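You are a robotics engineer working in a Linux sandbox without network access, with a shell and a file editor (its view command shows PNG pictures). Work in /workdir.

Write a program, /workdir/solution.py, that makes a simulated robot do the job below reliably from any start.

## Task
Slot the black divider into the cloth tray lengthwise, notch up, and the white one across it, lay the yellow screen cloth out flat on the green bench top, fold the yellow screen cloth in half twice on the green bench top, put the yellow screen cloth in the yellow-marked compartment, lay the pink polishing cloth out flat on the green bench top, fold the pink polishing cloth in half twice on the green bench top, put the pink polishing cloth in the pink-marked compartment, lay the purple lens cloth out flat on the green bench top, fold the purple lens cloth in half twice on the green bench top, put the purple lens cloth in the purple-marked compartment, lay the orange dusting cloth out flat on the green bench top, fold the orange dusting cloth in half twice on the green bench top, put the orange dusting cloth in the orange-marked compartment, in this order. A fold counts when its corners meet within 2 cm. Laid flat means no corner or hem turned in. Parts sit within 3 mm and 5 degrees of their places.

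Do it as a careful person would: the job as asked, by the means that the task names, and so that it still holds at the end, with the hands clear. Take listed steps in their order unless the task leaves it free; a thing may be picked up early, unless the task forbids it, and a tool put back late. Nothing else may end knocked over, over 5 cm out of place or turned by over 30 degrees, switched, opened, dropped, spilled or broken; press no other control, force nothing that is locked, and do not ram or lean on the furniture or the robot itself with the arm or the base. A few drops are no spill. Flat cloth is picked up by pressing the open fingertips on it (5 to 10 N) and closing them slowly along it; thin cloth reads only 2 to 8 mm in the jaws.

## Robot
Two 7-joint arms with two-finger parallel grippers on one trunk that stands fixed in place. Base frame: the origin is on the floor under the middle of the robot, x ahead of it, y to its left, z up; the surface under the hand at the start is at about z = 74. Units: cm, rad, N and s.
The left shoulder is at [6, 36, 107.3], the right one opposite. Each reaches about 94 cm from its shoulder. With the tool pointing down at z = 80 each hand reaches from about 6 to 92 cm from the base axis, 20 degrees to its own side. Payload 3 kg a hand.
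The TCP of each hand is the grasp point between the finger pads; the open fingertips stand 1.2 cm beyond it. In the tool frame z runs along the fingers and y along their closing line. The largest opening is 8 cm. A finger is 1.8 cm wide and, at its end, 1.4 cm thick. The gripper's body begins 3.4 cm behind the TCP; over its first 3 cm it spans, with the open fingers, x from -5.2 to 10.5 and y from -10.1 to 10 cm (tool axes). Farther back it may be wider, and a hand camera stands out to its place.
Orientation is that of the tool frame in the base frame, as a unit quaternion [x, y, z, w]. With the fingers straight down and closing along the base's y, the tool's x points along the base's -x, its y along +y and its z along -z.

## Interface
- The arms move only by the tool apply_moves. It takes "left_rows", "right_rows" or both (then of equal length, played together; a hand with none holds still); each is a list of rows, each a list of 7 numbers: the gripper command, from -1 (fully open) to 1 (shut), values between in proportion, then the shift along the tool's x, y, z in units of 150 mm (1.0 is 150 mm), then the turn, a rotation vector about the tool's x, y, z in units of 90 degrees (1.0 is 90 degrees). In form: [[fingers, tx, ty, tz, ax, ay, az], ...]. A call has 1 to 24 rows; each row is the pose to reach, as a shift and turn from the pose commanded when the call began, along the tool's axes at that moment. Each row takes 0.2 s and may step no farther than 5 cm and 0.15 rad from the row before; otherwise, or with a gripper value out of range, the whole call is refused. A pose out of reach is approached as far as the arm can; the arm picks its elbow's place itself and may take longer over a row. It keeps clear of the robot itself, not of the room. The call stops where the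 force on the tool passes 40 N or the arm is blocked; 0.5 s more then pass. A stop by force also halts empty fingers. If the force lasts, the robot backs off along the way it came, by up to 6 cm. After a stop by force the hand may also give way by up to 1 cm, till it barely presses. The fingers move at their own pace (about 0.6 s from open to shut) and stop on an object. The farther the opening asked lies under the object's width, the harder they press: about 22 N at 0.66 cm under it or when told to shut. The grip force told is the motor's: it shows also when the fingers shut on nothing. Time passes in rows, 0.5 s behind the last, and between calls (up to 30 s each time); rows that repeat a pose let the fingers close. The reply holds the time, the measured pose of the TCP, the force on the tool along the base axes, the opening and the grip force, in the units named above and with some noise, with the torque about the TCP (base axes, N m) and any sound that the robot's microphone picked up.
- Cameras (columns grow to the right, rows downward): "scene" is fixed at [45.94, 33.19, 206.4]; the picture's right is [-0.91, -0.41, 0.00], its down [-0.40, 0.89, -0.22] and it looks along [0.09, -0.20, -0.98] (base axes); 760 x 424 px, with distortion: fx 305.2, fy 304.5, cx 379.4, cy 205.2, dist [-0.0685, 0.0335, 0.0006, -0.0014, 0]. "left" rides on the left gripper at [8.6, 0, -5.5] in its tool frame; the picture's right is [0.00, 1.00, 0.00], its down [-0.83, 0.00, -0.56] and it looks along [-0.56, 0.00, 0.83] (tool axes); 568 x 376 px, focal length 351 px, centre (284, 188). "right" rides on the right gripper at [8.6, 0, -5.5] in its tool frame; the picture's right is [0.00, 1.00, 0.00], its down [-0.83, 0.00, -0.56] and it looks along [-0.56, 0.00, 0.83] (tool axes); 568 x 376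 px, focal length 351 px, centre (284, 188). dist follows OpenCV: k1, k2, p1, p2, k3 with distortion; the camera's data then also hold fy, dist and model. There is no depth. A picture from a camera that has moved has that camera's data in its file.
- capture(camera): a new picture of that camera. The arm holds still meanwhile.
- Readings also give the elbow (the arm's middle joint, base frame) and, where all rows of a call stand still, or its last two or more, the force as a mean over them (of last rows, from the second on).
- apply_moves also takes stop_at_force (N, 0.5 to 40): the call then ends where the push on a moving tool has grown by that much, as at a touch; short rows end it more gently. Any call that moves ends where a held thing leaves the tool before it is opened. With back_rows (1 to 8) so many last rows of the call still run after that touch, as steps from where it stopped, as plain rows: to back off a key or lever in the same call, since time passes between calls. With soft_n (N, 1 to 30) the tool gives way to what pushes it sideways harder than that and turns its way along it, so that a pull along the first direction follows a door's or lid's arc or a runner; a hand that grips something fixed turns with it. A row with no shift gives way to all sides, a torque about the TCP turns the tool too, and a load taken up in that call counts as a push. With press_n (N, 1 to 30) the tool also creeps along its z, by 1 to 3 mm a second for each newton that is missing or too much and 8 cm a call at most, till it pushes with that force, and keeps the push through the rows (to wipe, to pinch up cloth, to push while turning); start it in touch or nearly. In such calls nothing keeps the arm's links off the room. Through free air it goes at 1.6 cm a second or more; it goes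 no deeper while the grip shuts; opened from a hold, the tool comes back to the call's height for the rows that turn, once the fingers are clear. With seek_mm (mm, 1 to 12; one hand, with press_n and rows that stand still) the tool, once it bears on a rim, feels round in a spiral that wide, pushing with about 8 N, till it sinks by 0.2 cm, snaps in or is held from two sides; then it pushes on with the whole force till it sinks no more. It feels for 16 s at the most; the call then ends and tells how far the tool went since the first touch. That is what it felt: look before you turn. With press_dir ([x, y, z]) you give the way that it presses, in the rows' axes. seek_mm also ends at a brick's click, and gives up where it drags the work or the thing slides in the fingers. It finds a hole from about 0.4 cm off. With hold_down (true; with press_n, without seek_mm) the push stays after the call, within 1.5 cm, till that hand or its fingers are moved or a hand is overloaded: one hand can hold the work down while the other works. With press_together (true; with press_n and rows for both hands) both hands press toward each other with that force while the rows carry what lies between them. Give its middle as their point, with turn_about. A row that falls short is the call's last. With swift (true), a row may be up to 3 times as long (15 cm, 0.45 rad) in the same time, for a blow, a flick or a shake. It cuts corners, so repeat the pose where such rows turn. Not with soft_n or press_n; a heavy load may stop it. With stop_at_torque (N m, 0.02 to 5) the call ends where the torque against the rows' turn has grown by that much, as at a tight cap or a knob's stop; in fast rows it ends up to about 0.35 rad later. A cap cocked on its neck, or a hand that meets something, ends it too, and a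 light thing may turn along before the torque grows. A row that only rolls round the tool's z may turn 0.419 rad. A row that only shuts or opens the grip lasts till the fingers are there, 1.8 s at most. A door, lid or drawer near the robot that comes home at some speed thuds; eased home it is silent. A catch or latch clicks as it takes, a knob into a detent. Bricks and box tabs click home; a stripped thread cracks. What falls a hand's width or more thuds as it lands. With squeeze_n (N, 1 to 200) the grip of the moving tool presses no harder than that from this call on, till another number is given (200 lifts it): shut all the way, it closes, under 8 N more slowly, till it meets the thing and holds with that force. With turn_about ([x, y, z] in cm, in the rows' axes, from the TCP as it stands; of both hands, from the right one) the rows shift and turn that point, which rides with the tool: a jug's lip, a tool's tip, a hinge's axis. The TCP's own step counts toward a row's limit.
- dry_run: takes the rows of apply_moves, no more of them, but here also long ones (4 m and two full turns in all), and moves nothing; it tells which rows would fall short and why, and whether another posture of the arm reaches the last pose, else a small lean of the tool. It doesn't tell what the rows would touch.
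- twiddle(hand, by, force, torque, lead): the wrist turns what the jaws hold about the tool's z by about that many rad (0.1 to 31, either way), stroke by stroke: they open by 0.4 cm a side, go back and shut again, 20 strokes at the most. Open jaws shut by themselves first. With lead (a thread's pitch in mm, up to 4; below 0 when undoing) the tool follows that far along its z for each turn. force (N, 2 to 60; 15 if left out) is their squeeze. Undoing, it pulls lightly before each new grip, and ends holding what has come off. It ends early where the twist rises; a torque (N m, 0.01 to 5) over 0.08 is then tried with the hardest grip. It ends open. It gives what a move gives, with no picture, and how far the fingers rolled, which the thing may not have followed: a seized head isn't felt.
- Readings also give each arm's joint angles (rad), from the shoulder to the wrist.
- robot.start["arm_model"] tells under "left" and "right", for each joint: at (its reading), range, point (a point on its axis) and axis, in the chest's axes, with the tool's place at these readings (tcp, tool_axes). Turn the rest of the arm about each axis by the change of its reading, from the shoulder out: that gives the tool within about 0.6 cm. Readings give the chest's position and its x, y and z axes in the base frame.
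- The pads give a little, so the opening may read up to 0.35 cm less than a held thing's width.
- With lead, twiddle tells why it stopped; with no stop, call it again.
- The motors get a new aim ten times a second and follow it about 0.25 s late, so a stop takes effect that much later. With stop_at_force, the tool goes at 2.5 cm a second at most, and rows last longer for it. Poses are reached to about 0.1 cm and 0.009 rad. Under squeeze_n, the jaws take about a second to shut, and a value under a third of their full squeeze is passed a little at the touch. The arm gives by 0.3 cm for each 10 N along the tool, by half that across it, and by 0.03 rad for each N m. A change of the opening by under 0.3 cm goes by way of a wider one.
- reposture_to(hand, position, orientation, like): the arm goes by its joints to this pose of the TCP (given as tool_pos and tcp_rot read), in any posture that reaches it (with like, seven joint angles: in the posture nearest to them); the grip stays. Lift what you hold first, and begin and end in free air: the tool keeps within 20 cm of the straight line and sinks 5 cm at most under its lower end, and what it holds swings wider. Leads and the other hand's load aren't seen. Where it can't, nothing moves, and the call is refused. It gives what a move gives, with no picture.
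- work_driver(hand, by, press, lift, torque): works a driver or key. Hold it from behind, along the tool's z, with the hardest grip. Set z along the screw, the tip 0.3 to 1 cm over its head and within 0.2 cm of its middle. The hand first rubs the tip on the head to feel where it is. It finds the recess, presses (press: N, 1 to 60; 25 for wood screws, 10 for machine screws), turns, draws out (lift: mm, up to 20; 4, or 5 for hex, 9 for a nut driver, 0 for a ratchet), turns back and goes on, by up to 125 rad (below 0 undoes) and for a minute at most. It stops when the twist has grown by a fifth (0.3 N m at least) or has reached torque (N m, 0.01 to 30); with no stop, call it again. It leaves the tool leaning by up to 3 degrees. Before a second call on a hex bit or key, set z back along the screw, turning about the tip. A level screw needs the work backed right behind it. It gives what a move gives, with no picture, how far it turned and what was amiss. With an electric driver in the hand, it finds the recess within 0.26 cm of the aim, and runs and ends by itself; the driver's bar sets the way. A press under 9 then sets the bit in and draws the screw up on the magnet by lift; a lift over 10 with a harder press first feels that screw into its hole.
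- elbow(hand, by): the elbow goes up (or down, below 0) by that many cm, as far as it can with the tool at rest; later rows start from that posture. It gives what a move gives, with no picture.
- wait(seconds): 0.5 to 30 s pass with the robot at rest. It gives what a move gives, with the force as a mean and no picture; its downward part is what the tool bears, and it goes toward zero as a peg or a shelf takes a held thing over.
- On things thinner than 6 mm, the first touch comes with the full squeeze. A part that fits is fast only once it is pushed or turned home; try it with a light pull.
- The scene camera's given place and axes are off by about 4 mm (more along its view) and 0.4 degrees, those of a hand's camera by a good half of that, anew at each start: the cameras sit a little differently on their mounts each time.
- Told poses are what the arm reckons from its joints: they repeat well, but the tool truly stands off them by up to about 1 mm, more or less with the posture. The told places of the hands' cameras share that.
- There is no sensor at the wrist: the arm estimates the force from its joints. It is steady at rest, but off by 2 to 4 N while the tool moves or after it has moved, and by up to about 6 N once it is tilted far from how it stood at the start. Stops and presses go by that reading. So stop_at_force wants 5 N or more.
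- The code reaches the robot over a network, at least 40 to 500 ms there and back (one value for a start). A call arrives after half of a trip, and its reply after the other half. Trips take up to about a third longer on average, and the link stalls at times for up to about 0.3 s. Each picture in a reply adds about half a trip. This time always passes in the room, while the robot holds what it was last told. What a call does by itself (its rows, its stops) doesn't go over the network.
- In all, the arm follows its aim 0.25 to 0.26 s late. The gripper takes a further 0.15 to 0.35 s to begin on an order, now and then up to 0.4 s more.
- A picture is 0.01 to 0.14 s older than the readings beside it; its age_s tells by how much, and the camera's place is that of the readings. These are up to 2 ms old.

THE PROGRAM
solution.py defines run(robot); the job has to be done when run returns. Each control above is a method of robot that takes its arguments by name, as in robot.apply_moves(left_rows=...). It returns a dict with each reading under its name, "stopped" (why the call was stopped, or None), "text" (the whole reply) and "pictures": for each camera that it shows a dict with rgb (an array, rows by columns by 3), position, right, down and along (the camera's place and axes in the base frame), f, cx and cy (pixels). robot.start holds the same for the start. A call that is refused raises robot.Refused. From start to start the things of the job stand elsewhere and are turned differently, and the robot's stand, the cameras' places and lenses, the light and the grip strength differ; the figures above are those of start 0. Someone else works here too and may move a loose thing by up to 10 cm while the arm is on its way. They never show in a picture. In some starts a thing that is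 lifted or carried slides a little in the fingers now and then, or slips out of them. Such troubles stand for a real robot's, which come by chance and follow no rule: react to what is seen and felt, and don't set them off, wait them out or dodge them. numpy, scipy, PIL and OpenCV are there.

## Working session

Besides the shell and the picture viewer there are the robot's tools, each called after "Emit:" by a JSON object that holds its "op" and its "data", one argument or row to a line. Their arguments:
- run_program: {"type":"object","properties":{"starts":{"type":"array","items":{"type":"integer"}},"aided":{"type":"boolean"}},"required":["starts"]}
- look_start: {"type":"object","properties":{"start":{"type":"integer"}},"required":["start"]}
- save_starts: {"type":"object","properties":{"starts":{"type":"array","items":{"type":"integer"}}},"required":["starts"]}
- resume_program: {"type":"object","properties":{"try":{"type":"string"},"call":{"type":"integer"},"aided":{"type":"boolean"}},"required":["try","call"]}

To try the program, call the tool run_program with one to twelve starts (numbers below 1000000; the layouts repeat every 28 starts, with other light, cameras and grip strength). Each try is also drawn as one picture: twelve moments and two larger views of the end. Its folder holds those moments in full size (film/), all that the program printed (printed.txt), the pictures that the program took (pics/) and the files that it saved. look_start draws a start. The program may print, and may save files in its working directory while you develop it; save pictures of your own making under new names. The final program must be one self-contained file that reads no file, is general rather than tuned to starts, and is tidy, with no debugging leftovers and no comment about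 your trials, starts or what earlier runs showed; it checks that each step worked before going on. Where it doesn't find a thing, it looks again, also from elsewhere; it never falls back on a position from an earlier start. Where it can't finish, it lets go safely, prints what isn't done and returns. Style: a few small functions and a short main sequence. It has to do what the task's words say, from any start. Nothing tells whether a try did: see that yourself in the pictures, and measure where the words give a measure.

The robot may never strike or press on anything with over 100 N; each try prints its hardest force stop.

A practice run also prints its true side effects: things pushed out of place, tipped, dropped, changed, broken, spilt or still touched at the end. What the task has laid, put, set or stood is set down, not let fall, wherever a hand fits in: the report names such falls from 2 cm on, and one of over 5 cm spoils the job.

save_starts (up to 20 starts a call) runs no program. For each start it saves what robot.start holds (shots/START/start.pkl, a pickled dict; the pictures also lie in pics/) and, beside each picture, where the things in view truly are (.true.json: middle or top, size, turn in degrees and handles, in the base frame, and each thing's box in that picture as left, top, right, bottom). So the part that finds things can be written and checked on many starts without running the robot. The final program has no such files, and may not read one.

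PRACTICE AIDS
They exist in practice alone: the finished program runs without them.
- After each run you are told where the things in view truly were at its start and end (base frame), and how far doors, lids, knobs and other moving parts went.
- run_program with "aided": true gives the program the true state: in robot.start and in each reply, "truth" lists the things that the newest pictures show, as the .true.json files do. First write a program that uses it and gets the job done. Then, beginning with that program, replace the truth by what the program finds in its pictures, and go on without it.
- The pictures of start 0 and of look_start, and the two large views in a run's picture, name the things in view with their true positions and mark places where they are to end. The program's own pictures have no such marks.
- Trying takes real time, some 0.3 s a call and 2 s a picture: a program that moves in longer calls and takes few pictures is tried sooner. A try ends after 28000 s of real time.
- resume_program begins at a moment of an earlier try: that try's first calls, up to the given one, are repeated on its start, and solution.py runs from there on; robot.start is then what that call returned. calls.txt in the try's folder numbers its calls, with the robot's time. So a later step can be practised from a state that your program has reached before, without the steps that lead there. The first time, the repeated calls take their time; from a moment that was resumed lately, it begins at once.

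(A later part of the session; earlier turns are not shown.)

```bash
cd /workdir; ls dev runs | head -200; cat dev/build.sh dev/sum.sh dev/last.sh dev/setup57.py dev/ed.py dev/showrec.py
```

```text
dev:
base0.py
build.sh
cam.py
cl0.py
cl1.py
cl2.py
clear.py
e1.py
e2.py
e3.py
e4.py
e5.py
ed.py
f2.py
kin.py
last.sh
m1.py
m2.py
mock.py
mont.py
r2.py
setup57.py
showhang.py
showrec.py
src_old
sum.sh
t1.py
trial.py
vis0.py
x.py
x3.py

runs:
003_start0
004_start0
005_start0
006_start0
006_start1
006_start3
006_start6
007_start0
007_start12
007_start17
008_start0
008_start1
008_start12
008_start17
009_start0
009_start1
009_start12
009_start17
010_start0
010_start12
010_start17
011_start0
011_start1
011_start12
011_start17
011_start3
011_start6
012_start1
012_start17
012_start3
013_start32
013_start35
013_start38
013_start49
013_start50
014_start50
015_start50
016_start50
017_start50
018_start50
019_start50
020_start50
021_start50
022_start50
023_start50
024_start50
025_start50
026_start50
027_start50
028_start50
029_start50
030_start32
030_start38
030_start49
030_start57
030_start61
030_start68
031_start32
031_start38
031_start50
031_start57
031_start61
031_start68
032_start57
033_start57
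034_start57
035_start57
036_start57
037_start57
038_start57
039_start57
040_start57
041_start57
042_start57
043_start57
044_start57
045_start57
046_start32
046_start38
046_start50
046_start57
046_start61
046_start68
#!/bin/bash
cd /workdir; cat src/[1-8]*.py src/9_dbg.py $1 > solution.py; python3 -m py_compile solution.py && wc -l solution.py
#!/bin/bash
# one-line-per-event summary of a batch: dev/sum.sh 030 [regex]
cd /workdir; for d in runs/$1_*; do echo "== ${d#runs/}"; grep -E "${2:-MISHAP|DONE|survey|Error|Refused|!!|SOUND|elbow}" $d/log.txt | cut -c1-${3:-130}; done
#!/bin/bash
# show the log and pictures of the newest resume
cd /workdir; d=$(ls -d runs/* | tail -1); cat $d/log.txt
rm -f view/[ab].png; python3 dev/showrec.py 5 0.16 all $d 2>/dev/null; python3 dev/mont.py view/b.png ${1:-5} 1 $d/x_*.png 2>/dev/null
python3 - <<'P'
import os,cv2,numpy as np
a=[cv2.imread(f'/workdir/view/{n}.png') for n in "ab" if os.path.exists(f"/workdir/view/{n}.png")]; w=max(i.shape[1] for i in a)
cv2.imwrite('/workdir/view/a.png',np.vstack([cv2.copyMakeBorder(i,0,0,0,w-i.shape[1],0) for i in a]))
P
def setup(robot, colour='yellow', off=0):
    rig = Rig(robot); NOW['col'] = colour
    rig.mount = {h: np.array(m) for h, m in {'left': [-0.117, 0.039, 0.052, -0.169, 0.196, -0.032], 'right': [-0.017, 0.028, -0.062, 0.098, -0.296, 0.011]}.items()}
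    return rig, Site(dict(zip(COLOURS, np.array([45, -31 + off]) + np.array([[-8.7, 8.2], [8.7, 8.2], [-8.7, -8.2], [8.7, -8.2]]))))
import re
C,V,T,L,M,D=['/workdir/src/'+n+'.py' for n in ('1_core','2_vision','3_tray','4_cloth','5_main','9_dbg')]
def sub(f,a,b,n=1):
    s=open(f).read(); assert a in s,(f,a); open(f,'w').write(s.replace(a,b) if n==0 else s.replace(a,b,n))
def func(f,name,new):
    s=open(f).read(); m=re.search(r'^def '+name+r'\(.*?(?=^\n\n|\Z)',s,re.S|re.M); assert m,name
    open(f,'w').write(s[:m.start()]+new.lstrip('\n')+s[m.end()+(0 if new else 2):])
import sys,glob; sys.path.insert(0,'/workdir/dev')
from cam import *
n=int(sys.argv[1]); res=float(sys.argv[2]); tags=sys.argv[3].split(','); ims=[]
for d in sys.argv[4:]:
    for e in records(d+'/rec.pkl'):
        if tags!=['all'] and e['tag'] not in tags: continue
        W=e['W']; S=19
        im=top(e['pic'],W[0]-S,W[0]+S,W[1]-S,W[1]+S,res)
        im=np.clip(im*1.3,0,255).astype(np.uint8)
        if e['truth']:
            for c in e['truth']['own_corners']: cv2.circle(im,(int((W[1]+S-c[1])/res),int((W[0]+S-c[0])/res)),2,(255,255,255),1)
        cv2.putText(im,f"{d.split('start')[-1]} {e['tag']} {e['t']:.0f}s {e['truth']['lies_open'] if e['truth'] else ''}",(2,12),0,0.42,(255,255,255),1); ims.append(im)
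save('/workdir/view/a.png',grid(ims,n))
```

```bash
cd /workdir && python3 dev/showrec.py 5 0.12 all runs/046_start32 runs/046_start57 && cat runs/046_start32/log.txt | cut -c1-200 | tail -50; cat dev/x.py
```

```text
  hem flaw 7.3 [61.09 17.06] [61.28 -5.24]
   pinch 197.8 0 {'left': 75.59} [(-1.6, 0.21)]
   grips 0.21 [ 7.1 -1.3 10.4]
  hang left t 217.5 low -18.8 margin 0.49
   aim turn 12 corner [ 2.1  0.6 -3. ] drops [10.7 15.  16.7 19.2]
   grips 0.21 [ 1.8  0.3 -3.4]
   grips 0.21 [ 1.8 -0.1 -3.3]
  hang right t 243.2 low -29.9 margin 0.33
   aim turn 16 corner [ 4.9 -1.9  4.2] drops [-3.  18.4 19.6 30.2]
   grips 0.21 [ 5.1 -1.2  4.2]
   grips 0.21 [5.  0.7 4.9] 0.21 [ 1.8  0.9 -2.9]
   corners hanging [[63.4, -12.6, 105.0], [68.4, -2.3, 83.4], [74.8, 17.9, 96.8], [70.0, 5.4, 89.6]]
 survey yellow lay t 267.5 area 359 (0.61, 76.2) [ 9.2 16.  24.4 25.  25.  33.9]
  hem flaw 1.4 [52.57 25.55] [61.03  2.1 ]
   pinch 289.4 0 {'left': 75.24, 'right': 75.15} [(0.6, 0.23), (0.5, 0.13)]
   grips 0.23 [ 0.5 -0.  -0.4] 0.13 [ 0.  -0.1  0.1]
   grips 0.21 [ 0.5  0.  -0.4] 0.13 [0.1 0.  0. ]
   corners hanging [[33.9, -5.0, 78.3], [36.5, -5.3, 102.3], [36.8, 19.0, 102.6], [34.0, 20.1, 80.3]]
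 survey yellow lay t 304.1 area 613 (0.98, 75.2) [23.8 24.2 24.9 25.3 34.3 35.1]
  hem flaw 0.8 [62.1  19.38] [61.48 -5.  ]
  shape [25.31 25.31 24.03 24.56] blunt 0.45 ragged 0.37
   pinch 323.6 0 {'left': 75.51, 'right': 75.39} [(2.5, 0.26), (5.5, 0.26)]
   grips 0.26 [2.2 8.8 3.2] 0.26 [ 2.1 -8.6  3.1]
   grips 0.26 [ 2.7  1.  10.1] 0.26 [ 2.4 -0.3 10.4]
 survey yellow f1 t 340.5 area 316 (0.52, 75.2) [ 0.5  1.1 24.7 25.2 25.2 25.7]
  shape [12.5  25.81 12.6  24.76] blunt 0.63 ragged 0.48
   pinch 355.8 0 {'right': 75.17} [(-0.3, 0.29)]
   grips 0.29 [ 0.3 -0.   0.2]
   pinch 371.6 0 {'left': 75.26} [(-1.3, 0.36)]
   grips 0.36 [-7.2  7.4 -0.5]
   grips 0.34 [-10.    4.3   3.4] 0.29 [0.3 0.1 0.2]
   corners hang [[61.7, -4.0, 100.3], [61.5, -3.7, 101.0], [57.4, -2.2, 79.0], [56.7, -3.8, 81.3]]
   corners mid [[53.1, -1.5, 82.2], [52.9, -1.2, 82.9], [57.2, -1.7, 74.9], [52.6, -2.3, 74.4]]
   tips [58.47  8.53] [57.38 -1.14]
   corners land [[56.6, -0.4, 75.2], [56.4, -0.2, 76.0], [57.2, -1.7, 74.8], [52.6, -2.3, 74.4]]
   elbow 389.6 2.9 right [-0.75, -0.602, 1.037] [0.476, -0.347, -0.262] 0.05 None
 survey yellow f2 t 392.5 area 162 (0.28, 77.3) [0.6 1.3 1.6 4.7 5.1 5.6]
   corners f2 [[57.8, -0.3, 74.5], [57.3, -0.4, 74.8], [57.2, -1.7, 74.9], [52.6, -2.3, 74.4]]
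  shape [13.31 13.54 12.62 11.63] blunt 1.00 ragged 0.86
   marks {'yellow': array([ 36.3 , -22.73]), 'pink': array([ 53.72, -22.71]), 'purple': array([ 36.32, -39.15]), 'orange': array([ 53.74, -39.13])}
   pinch 416.7 0 {'right': 75.32} [(2.0, 0.39)]
   grips 0.39 [ 0.3 -0.1  0.2]
   grips 0.39 [ 0.3 -0.1  0.2]
   corners up [[53.6, 3.4, 95.4], [53.4, 3.6, 96.1], [53.7, 2.9, 96.5], [53.0, -0.4, 79.7]]
   grips 0.36 [0.2 0.  0.3]
   corners in [[31.0, -28.3, 75.4], [31.4, -27.8, 76.0], [30.9, -28.1, 76.6], [36.9, -18.1, 74.5]]
 survey yellow in t 433.6 area 162 (0.23, 78.7) [ 0.8  0.9  1.3 11.4 12.  12.1]
   corners stowed [[30.7, -28.4, 75.5], [30.9, -27.7, 75.9], [30.3, -27.9, 76.6], [36.9, -18.1, 74.5]]
  shape [12.82 13.63 12.63 11.82] blunt 1.37 ragged 1.10
DONE yellow 433.6
N = [0]; LEAN = 3
def shot(rig, hand, name):
    p = rig.look(hand); N[0] += 1
    cv2.imwrite(f'x_{N[0]:02d}{name}.png', np.ascontiguousarray(cv2.resize(p['rgb'][::-1, ::-1, ::-1], None, fx=.5, fy=.5, interpolation=cv2.INTER_AREA)))
def pinch3(rig, spots, squeeze=7, force=7):
    rig.move({hand: [spot + [0, 0, 9, 0, 0, 0, 0], spot + [0, 0, 1.2, 0, 0, 0, 0], spot] for hand, spot in spots.items()})
    t = rig.state['t']
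    if rig.move({hand: [pose(), pose(), pose(gap=0)] for hand in spots}, hold=2, press_n=force, squeeze_n=squeeze): log('STOP', rig.state['stopped'][:70])
    log('pinched %.1fs' % (rig.state['t'] - t), [(rig.measured(h)[[2, 5, 6]], rig.state[h + '_force']) for h in spots])
def pinch_edge(rig, hand, edge, inward, yaw, depth, clear, thick, force=6, pitch=0, follow=1.0):
    """outer finger on the bench, inner finger stays put"""
    sign = np.sign(turned(towards(yaw), 90) @ inward)
    def at(gap):
        roll = min(np.degrees(thick / (gap + 1.4)), 9 + 10 * (thick - .35))
        return pose(edge + inward * (depth - (gap * follow + (depth + clear) * (1 - follow)) / 2 - 1.2 * np.radians(roll)), TOUCH_Z + 0.7 * thick + 0.15, yaw, pitch, sign * roll, gap)
    way = [at(g) for g in np.linspace(depth + clear, 0, int((depth + clear) / 0.35) + 1)]
    rig.move({hand: [way[0] + [0, 0, 9, 0, 0, 0, 0], way[0] + [0, 0, 1.5, 0, 0, 0, 0], way[0]]})
    t = rig.state['t']; shot(rig, hand, 'pre')
    if rig.move({hand: [way[0]] + way}, hold=2, press_n=force): log('STOP', rig.state['stopped'][:70]); rig.move({hand: [pose(gap=0)]})
    log('pinched %.1fs' % (rig.state['t'] - t), rig.measured(hand), rig.state[hand + '_force'])
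def pinch4(rig, spots, force=6, **kw):
    rig.move({hand: [spot + [0, 0, 9, 0, 0, 0, 0], spot + [0, 0, 1.5, 0, 0, 0, 0], spot] for hand, spot in spots.items()})
    t = rig.state['t']; gap = max(s[6] for s in spots.values())
    if kw.pop('shots', 0):
        for h in spots: shot(rig, h, 'pre')
    if rig.move({hand: [pose()] + [pose(gap=g) for g in np.linspace(gap, 0, int(gap / 0.35) + 1)] for hand in spots}, press_n=force, **kw): log('STOP', rig.state['stopped'][:70]); rig.move({h: [pose(gap=0)] for h in spots})
    log('pinched %.1fs' % (rig.state['t'] - t), [(rig.measured(h)[[2, 5, 6]], rig.state[h + '_force']) for h in spots])
def pair(middle, z, yaw, span, lean=3, gap=None):
    return {hand: pose(middle - SIDE[hand] * span / 2 * towards(yaw), z, yaw + 90 - 90 * SIDE[hand], lean, 0, gap) for hand in SIDE}
def drape(rig, mid, yaw, span, lean, end, angle, tag):
    carry(rig, [pair(mid, TOUCH_Z + 3, yaw, span, lean)], pace=1.5)
    grips(rig, SIDE)
    if tag: shot(rig, 'left', 'up'); shot(rig, 'right', 'up')
    u = towards(angle)
    carry(rig, [pair(mid, TOUCH_Z + 13, yaw, span, lean), pair(end - 15 * u, TOUCH_Z + 13, angle - 90, span, lean)], pace=2, hold=2)
    corners(rig, 'hang')
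    if tag: shot(rig, 'left', 'hang')
    carry(rig, [pair(end + (a - 15) * u, TOUCH_Z + h, angle - 90, span, lean) for a, h in ((0, 12), (1, 10), (5, 8), (9, 5), (13, 2.4), (15, 1.0))], pace=2)
    grips(rig, SIDE); corners(rig, 'laid')
    let_go(rig, SIDE, u)
def box_along(o, angle):
    c = o.mean(0); return turned(see_rectangle(np.float32(turned(o - c, -angle))), angle) + c
def stay(rig, hands):
    for h in hands: rig.aim[h][:6] = rig.measured(h)[:6]
def quiet(rig, ways, **kw):
    try: s = rig.move(ways, **kw)
    except Mishap: s = True
    if s: log('      STOP', rig.state['stopped'][:85])
    return s
def fz(rig, hands): return [(float(rig.place(h)[2]), rig.state[h + '_force'][2], rig.width(h)) for h in hands]
def press(rig, hands, depth=0.27, free=0.2):
    """creep down; returns per hand how much deeper it must still go"""
    stay(rig, hands); z0 = {h: rig.place(h)[2] for h in hands}
    quiet(rig, {h: [pose(z=z0[h] - free - 0.2)] for h in hands}, pace=0.06)
    stay(rig, hands)
    return {h: depth - (rig.place(h)[2] - (z0[h] - free - 0.2)) for h in hands}
def touch(rig, hands):
    out = []
    for h in hands:
        stay(rig, [h]); s = rig.move({h: [pose(z=rig.place(h)[2] - 0.9)]}, pace=0.08, stop_at_force=5)
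        out.append((s and rig.state['stopped'][15:17] + ('!' if 'limit' in rig.state['stopped'] else ''), float(rig.place(h)[2]), rig.state[h + '_force'][2]))
    return out
def pinch5(rig, spots, depth=0.12, step=0.4, shots=0):
    rig.move({hand: [spot + [0, 0, 4, 0, 0, 0, 0], spot + [0, 0, 1, 0, 0, 0, 0], spot] for hand, spot in spots.items()})
    t = rig.state['t']; T = touch(rig, spots)
    if shots:
        for h in spots: shot(rig, h, 'pre')
    for _ in range(5):
        stay(rig, spots); n = int(max(rig.width(h) for h in spots) / step) + 1
        if not quiet(rig, {h: [pose(z=rig.place(h)[2] - depth * (.8 + .2 * k / n), gap=rig.width(h) * (1 - k / n) if k else None) for k in range(n + 1)] for h in spots}, hold=1): break
        depth *= 0.7
    log('pinched %.1fs' % (rig.state['t'] - t), T, fz(rig, spots))
def smooth(rig, mid, u, yaw, span):
    carry(rig, [pair(mid + a * u, TOUCH_Z + h, yaw, span, 3, 2) for a, h in ((7, 3), (7.5, 1.2), (7.5, .5))])
    touch(rig, SIDE); stay(rig, SIDE)
    goal = pair(mid + 13.5 * u, None, yaw - np.clip(yaw + 90, -4, 4), span, 3)
    quiet(rig, {h: [pose(z=rig.place(h)[2] - .08), goal[h], pose(), pose(z=TOUCH_Z + 1), pose(z=TOUCH_Z + 2)] for h in SIDE}, pace=1)
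def close5(rig, spots, depth=0.12, step=0.4):
    for _ in range(5):
        stay(rig, spots); n = int(max(rig.width(h) for h in spots) / step) + 1
        if not quiet(rig, {h: [pose(z=rig.place(h)[2] - depth * (.8 + .2 * k / n), gap=rig.width(h) * (1 - k / n) if k else None) for k in range(n + 1)] for h in spots}, hold=1): break
        depth *= 0.7
    log('closed', fz(rig, spots))
def shot(rig, hand, name):
    p = rig.look(hand); N[0] += 1; im = p['rgb'][::-1, ::-1, ::-1][:220, 114:454]
    cv2.imwrite(f'x_{N[0]:02d}{hand[0]}{name}.png', cv2.resize(np.clip(im * (110 / im.mean()), 0, 255).astype(np.uint8), None, fx=.6, fy=.6, interpolation=cv2.INTER_AREA))
def edge_pair(edge, inward, yaw, span, depth, gap, thick, z, lean=15):
    roll = min(np.degrees(thick / (gap + 1.4)), 8)
    both = pair(edge + inward * (depth - gap / 2 - 1.2 * np.radians(roll)), 0, yaw, span, lean, gap)
    for h, p in both.items():
        p[5] = roll * np.sign(turned(towards(p[3]), 90) @ inward); p[2] = z[h] + thick - gap / 2 * np.radians(roll)
    return both
def pinch_end(rig, edge, inward, yaw, span, depth, thick=0.3, deeper=0.1, shots=1):
    g0 = depth + 0.8
    carry(rig, [edge_pair(edge, inward, yaw, span, depth, g0, thick, dict(left=TOUCH_Z + h, right=TOUCH_Z + h)) for h in (4, 1.6, .6)])
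    T = touch(rig, SIDE); stay(rig, SIDE)
    z = {h: rig.place(h)[2] - deeper - edge_pair(edge, inward, yaw, span, depth, g0, thick, dict(left=0, right=0))[h][2] for h in SIDE}
    for _ in range(3):
        g = min(g0, max(rig.width(h) for h in SIDE))
        ways = [edge_pair(edge, inward, yaw, span, depth, x, thick, z) for x in np.linspace(g, 0.03, int(g / .34) + 1)]
        if not quiet(rig, {h: [w[h] for w in ways] for h in SIDE}, hold=2): break
        z = {h: z[h] + .04 for h in SIDE}
    log('edge', depth, T, fz(rig, SIDE))
```

View /workdir/view/a.png

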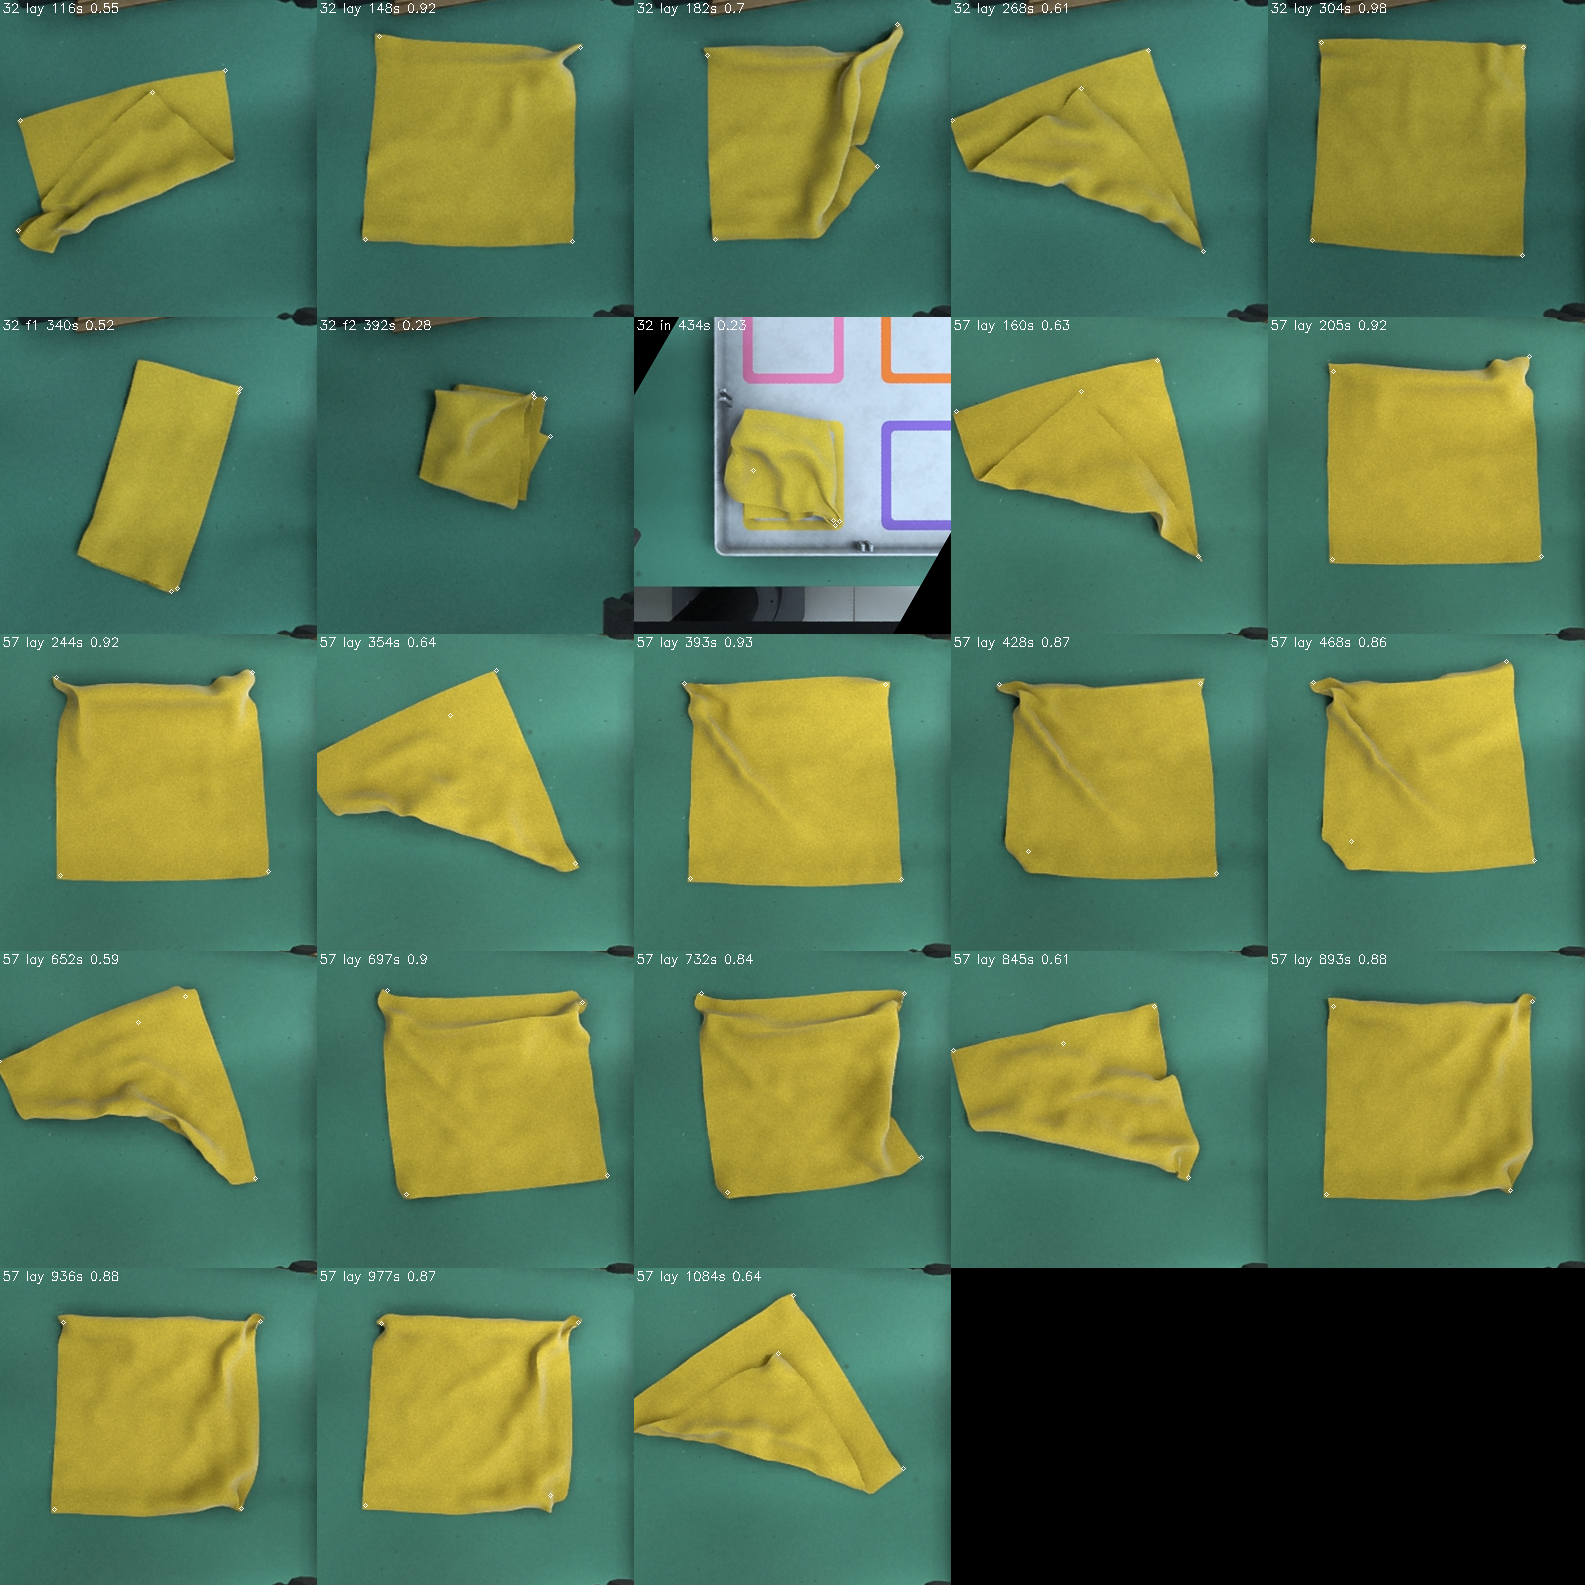

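```bash
cd /workdir && for s in 32 57 50 61; do echo == $s; grep -E -A4 "pinch.*'left'.*'right'" runs/046_start$s/log.txt | grep -E "pinch|grips|survey" | cut -c1-120 | sed -e 's/^ *//' | awk '{printf "%s | ", $0} /survey/{print ""}' | sed -E "s/\{'left[^}]*\}//; s/survey yellow//" | cut -c1-260; done
```

```text
== 32
pinch 133.4 0  [(-0.7, 0.18), (0.7, 0.23)] | grips 0.18 [ 0.4  0.  -0.2] 0.23 [ 1.3 -0.1  0.3] | grips 0.18 [ 0.3  0.  -0.2] 0.23 [ 1.2 -0.1  0.2] |  lay t 148.4 area 568 (0.92, 76.6) [23.3 24.2 24.4 24.9 33.8 34.6] | 
pinch 166.7 0  [(-1.1, 0.18), (0.5, 0.26)] | grips 0.18 [0.2 0.  1.1] 0.26 [ 4.6 -0.7 -0.5] | grips 0.18 [ 0.2 -0.   1.1] 0.26 [ 4.7 -0.7 -0.5] |  lay t 181.5 area 408 (0.7, 77.3) [17.3 21.4 22.  23.1 24.4 33.8] | 
pinch 289.4 0  [(0.6, 0.23), (0.5, 0.13)] | grips 0.23 [ 0.5 -0.  -0.4] 0.13 [ 0.  -0.1  0.1] | grips 0.21 [ 0.5  0.  -0.4] 0.13 [0.1 0.  0. ] |  lay t 304.1 area 613 (0.98, 75.2) [23.8 24.2 24.9 25.3 34.3 35.1] | 
pinch 323.6 0  [(2.5, 0.26), (5.5, 0.26)] | grips 0.26 [2.2 8.8 3.2] 0.26 [ 2.1 -8.6  3.1] | grips 0.26 [ 2.7  1.  10.1] 0.26 [ 2.4 -0.3 10.4] |  f1 t 340.5 area 316 (0.52, 75.2) [ 0.5  1.1 24.7 25.2 25.2 25.7] | 
== 57
pinch 189.3 0  [(-0.6, 0.22), (1.2, 0.22)] | grips 0.22 [0.1 0.  1.1] 0.22 [ 1.6 -0.1  0.5] | grips 0.22 [0.1 0.  1.1] 0.22 [1.5 0.  0.6] |  lay t 205.4 area 573 (0.92, 76.3) [22.6 23.6 24.  25.1 33.4 33.9] | 
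pinch 227.7 0  [(0.1, 0.22), (0.9, 0.22)] | grips 0.22 [1.4 0.1 0.6] 0.22 [1.5 0.  1.3] | grips 0.22 [1.5 0.1 0.7] 0.22 [ 1.5 -0.   1.3] |  lay t 244.0 area 559 (0.92, 76.6) [23.5 23.8 24.  25.  33.6 34.5] | 
pinch 376.7 0  [(-0.3, 0.22), (1.0, 0.18)] | grips 0.22 [ 1.4 -0.   1.1] 0.18 [-0.3 -0.   1.1] | grips 0.22 [1.4 0.  1.1] 0.18 [-0.3 -0.   1.1] |  lay t 393.4 area 588 (0.93, 75.8) [23.4 23.4 24.2 25.3 33.  35.1] | 
pinch 412.4 0  [(0.1, 0.26), (1.6, 0.22)] | grips 0.26 [2.  0.  0.4] 0.22 [ 0.6 -0.   1.3] | grips 0.26 [ 1.9 -0.   0.5] 0.22 [0.6 0.  1.4] |  lay t 428.4 area 542 (0.87, 76.1) [20.3 22.8 23.  24.1 28.9 34.6] | 
pinch 449.7 0  [(0.1, 0.3), (1.4, 0.18)] | grips 0.3 [ 2.4 -0.1  0.8] 0.18 [ 0.5 -0.1  1. ] | grips 0.3 [ 2.4 -0.1  0.8] 0.18 [0.5 0.  1.1] | pinch 680.2 0 {'left': 75.23, 'right': 75.37} [(0.2, 0.15), (2.4, 0.26)] | grips 0.15 [-0.9 -0.  -1. ] 0.26 [0.3 0.  1
pinch 715.5 0  [(0.3, 0.18), (0.0, 0.26)] | grips 0.18 [-0.5 -0.  -0.7] 0.26 [ 2.1 -0.2 -0.1] | grips 0.18 [-0.6  0.  -0.7] 0.26 [ 2.1 -0.2 -0. ] |  lay t 732.3 area 529 (0.84, 76.9) [19.8 23.7 24.1 24.3 32.  32.9] | 
pinch 872.0 0  [(0.4, 0.18), (0.3, 0.26)] | grips 0.18 [-0.4  0.   1.2] 0.26 [-0.6 -0.  -1.1] | grips 0.18 [-0.4 -0.   1.1] 0.26 [-0.6 -0.  -1. ] |  lay t 892.8 area 550 (0.88, 76.1) [22.1 22.5 22.9 23.8 30.6 33.8] | 
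pinch 919.5 0  [(0.5, 0.26), (2.0, 0.26)] | grips 0.26 [0.8 0.  1.1] 0.26 [-0.1 -0.  -0.9] | grips 0.26 [ 0.6 -0.   1.3] 0.26 [-0.   0.  -0.8] |  lay t 935.7 area 544 (0.88, 76.1) [22.5 22.5 22.7 23.7 31.  33.6] | 
pinch 958.8 0  [(0.1, 0.22), (0.4, 0.26)] | grips 0.22 [1.1 0.  1.1] 0.26 [ 0.5 -0.1 -0.5] | grips 0.22 [1.  0.1 1.1] 0.26 [ 0.4 -0.  -0.5] | pinch 1102.8 0 {'left': 75.23, 'right': 75.23} [(0.6, 0.22), (0.5, 0.0)] | grips 0.22 [ 0.5  0.  -0.5] 0.0 [-1.1  0.1 
== 50
pinch 225.5 0  [(0.6, 0.24), (-1.2, 0.14)] | grips 0.24 [1. 0. 0.] 0.14 [ 0.2 -0.   1.1] | grips 0.24 [ 0.9 -0.  -0. ] 0.12 [ 0.1 -0.1  1. ] |  lay t 245.4 area 569 (0.91, 76.4) [20.8 22.6 24.5 25.  30.3 35. ] | 
pinch 268.5 0  [(-0.1, 0.24), (-0.8, 0.19)] | grips 0.24 [1.3 0.  0.8] 0.19 [-0.2 -0.1 -0.2] | grips 0.24 [1.4 0.  0.8] 0.19 [-0.2  0.  -0.2] |  lay t 283.7 area 581 (0.93, 76.2) [21.7 23.5 24.2 24.6 31.9 34.4] | 
pinch 662.0 0  [(0.3, 0.19), (-2.1, 0.24)] | grips 0.19 [-0.6 -0.1  1.2] 0.24 [ 1.6 -0.1 -0.2] | grips 0.19 [-0.6 -0.   1.1] 0.24 [ 1.6 -0.1 -0.2] |  lay t 677.5 area 561 (0.9, 76.6) [22.7 23.3 23.9 25.  32.3 34.9] | 
pinch 696.3 0  [(0.8, 0.19), (0.3, 0.29)] | grips 0.19 [-0.1  0.   1.2] 0.29 [ 3.6  1.  -1.4] | grips 0.19 [-0.1 -0.   1.2] 0.29 [ 3.5  0.9 -1.3] |  lay t 712.5 area 467 (0.74, 77.2) [17.3 20.9 22.6 24.5 24.8 34.2] | 
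pinch 834.4 0  [(-0.5, 0.22), (-0.1, 0.19)] | grips 0.22 [0.3 0.1 1.1] 0.19 [ 0.3 -0.   1.1] | grips 0.22 [ 0.2 -0.   1.1] 0.19 [ 0.4 -0.1  1.2] |  lay t 850.6 area 588 (0.96, 75.6) [22.  23.5 23.8 24.7 32.1 34.3] | 
pinch 869.8 0  [(0.7, 0.24), (0.6, 0.19)] | grips 0.24 [0.6 0.  1.1] 0.19 [ 0.  -0.  -0.9] | grips 0.24 [0.6 0.1 1.1] 0.19 [ 0.   0.  -0.9] |  lay t 886.0 area 570 (0.91, 76.1) [21.8 22.4 24.2 24.5 31.5 33.9] | 
pinch 913.4 0  [(0.2, 0.29), (-0.7, 0.1)] | grips 0.29 [2.  0.1 0.2] 0.1 [-0.  -0.1 -1. ] | 
== 61
pinch 227.7 0  [(0.1, 0.25), (1.5, 0.19)] | grips 0.25 [1.  0.1 0.8] 0.19 [0.6 0.1 1.2] | grips 0.23 [1.  0.  0.8] 0.19 [ 0.5 -0.   1.1] |  lay t 244.1 area 548 (0.91, 76.4) [22.1 23.3 24.5 25.  32.7 34.5] | 
pinch 267.8 0  [(-1.1, 0.25), (1.9, 0.21)] | grips 0.25 [ 1.  -0.   1.2] 0.21 [0.6 0.  1.2] | grips 0.25 [0.9 0.  1.2] 0.21 [ 0.5 -0.   1.2] |  lay t 284.0 area 550 (0.92, 76.1) [22.3 22.9 23.6 25.  32.8 33.5] | 
pinch 421.6 0  [(-1.4, 0.21), (1.6, 0.25)] | grips 0.21 [-1.2 -0.4 -2. ] 0.25 [0.6 0.  0.3] | grips 0.21 [-1.2 -0.7 -2. ] 0.25 [ 0.7 -0.1  0.2] | pinch 464.9 0 {'left': 75.2, 'right': 75.33} [(-1.6, 0.19), (1.9, 0.34)] | grips 0.19 [-0.3  0.  -0.9] 0.34 [ 2.  
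pinch 501.4 0  [(-2.3, 0.21), (1.2, 0.29)] | grips 0.21 [-1.4  0.  -1.1] 0.29 [1.8 0.  0.4] | grips 0.19 [-1.5  0.1 -1. ] 0.29 [ 1.8 -0.1  0.3] |  lay t 518.5 area 548 (0.9, 76.2) [21.8 22.1 23.9 25.2 31.7 33.9] | 
pinch 854.7 0  [(-2.2, 0.17), (0.8, 0.3)] | grips 0.17 [ 0.1  0.  -0.7] 0.3 [ 1.4  0.  -0. ] | grips 0.17 [ 0.  -0.  -0.7] 0.29 [ 1.4 -0.1 -0.2] |  lay t 871.2 area 554 (0.9, 76.1) [22.1 24.1 24.4 24.7 32.3 35.1] | 
pinch 889.5 0  [(-2.2, 0.19), (1.3, 0.27)] | grips 0.19 [ 0.1  0.1 -0.9] 0.27 [ 1.1 -0.  -0.3] | grips 0.17 [ 0.  -0.  -0.8] 0.25 [ 1.1 -0.  -0.6] |  lay t 906.3 area 559 (0.91, 76.2) [21.9 24.1 24.3 24.8 32.6 34.6] | 
pinch 1036.9 0  [(-0.2, 0.27), (1.4, 0.21)] | grips 0.27 [0.5 0.  1.3] 0.21 [-0.1 -0.   1.3] | grips 0.27 [ 0.5 -0.   1.4] 0.21 [-0.1 -0.   1.2] |  lay t 1053.2 area 558 (0.93, 75.9) [22.3 22.3 24.3 24.9 33.1 33.1] | 
pinch 1069.2 0  [(1.0, 0.42), (1.0, 0.25)] | grips 0.42 [1.2 0.  0.3] 0.25 [ 1.1 -0.   1.2] | grips 0.42 [1.2 0.1 0.3] 0.25 [ 1.1 -0.   1.1] |  lay t 1086.0 area 521 (0.87, 76.9) [20.4 22.9 24.  24.9 31.3 33.8] | 
pinch 1334.4 0  [(-2.3, 0.23), (1.3, 0.11)] | grips 0.23 [ 1.1 -0.   0.5] 0.11 [-0.8  0.1  1.2] | 
```

```bash
cd /workdir && grep -n -A32 "^def edge_pinch\|^def pinch_edge" runs/038_start57/solution.py | head -60; grep -n -A22 "^def lay_by_hem" runs/038_start57/solution.py; grep -n -A10 "^def stroke" runs/038_start57/solution.py; head -5 runs/046_start57/calls.txt; grep -n -E " 160\.| 205\." runs/046_start57/calls.txt | cut -c1-100; grep -E " 267\.| 304\.| 340\.| 392\." runs/046_start32/calls.txt | cut -c1-100
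```

```text
846:def lay_by_hem(rig, site, left, right):
847-    """Lift a cloth by both corners of its far hem, turn it over and draw it out flat."""
848-    along = unit(right - left)
849-    inward = turned(along, -90)
850-    spots = pair(left + 1.7 * along + 1.2 * inward, right - 1.7 * along + 1.2 * inward, gap=4)
851-    pinch(rig, spots, 0.8, inward, thickness=0.15)
852-    carry(rig, spots, inward, [(2.5, 3)], pace=1.5)
853-    check_grip(rig, *SIDE)
854-    carry(rig, spots, inward, [(8, CLOTH_SIDE + 3)], pace=3.5)
855-    lay_down(rig, site.work - [7.5, 0], norm(right - left) - 3.4, 0, stroke=6.5)
856-
857-
858-def lay_flat(rig, site, colour):
859-    """Spread a cloth out in the work area; returns its outline."""
860-    open_in_air(rig, site, colour)
861-    for relays_left in (3, 2, 1, 0):
862-        outline = survey(rig, site, colour, site.work)
863-        if cv2.contourArea(outline) > 0.93 * CLOTH_SIDE ** 2 and misshape(outline, CLOTH_SIDE, CLOTH_SIDE) < 1.1:
864-            return outline
865-        hem = far_hem(outline)
866-        if hem is None or not relays_left:
867-            raise Mishap("the cloth does not lie flat")
868-        lay_by_hem(rig, site, *hem)
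585:def stroke_off(rig, spots, onward, height, length):
586-    """Open the fingers and stroke the edge that they held flat."""
587-    opening = [(0, height, 1), (0, height, 2), (0.5, height, 3), (1, height, 4), (1.5, height), (2, height)]
588-    carry(rig, spots, onward, opening + [(length, height), (length, height), (length, 6)], pace=1.2)
589-
590-
591-def depth_in(outline, xy):
592-    """How far a point lies inside an outline; negative outside."""
593-    return cv2.pointPolygonTest(outline, (float(xy[0]), float(xy[1])), True)
594-
595-
1 2.3 s apply_moves
2 2.6 s capture
3 5.0 s apply_moves
4 5.3 s capture
5 7.6 s apply_moves
70:70 160.5 s apply_moves
71:71 160.8 s capture
80:80 205.4 s apply_moves
81:81 205.7 s capture
112 267.5 s apply_moves
113 267.6 s capture
122 304.1 s apply_moves
123 304.2 s capture
134 340.5 s apply_moves
135 340.6 s capture
153 392.5 s reposture_to
154 392.5 s capture
```

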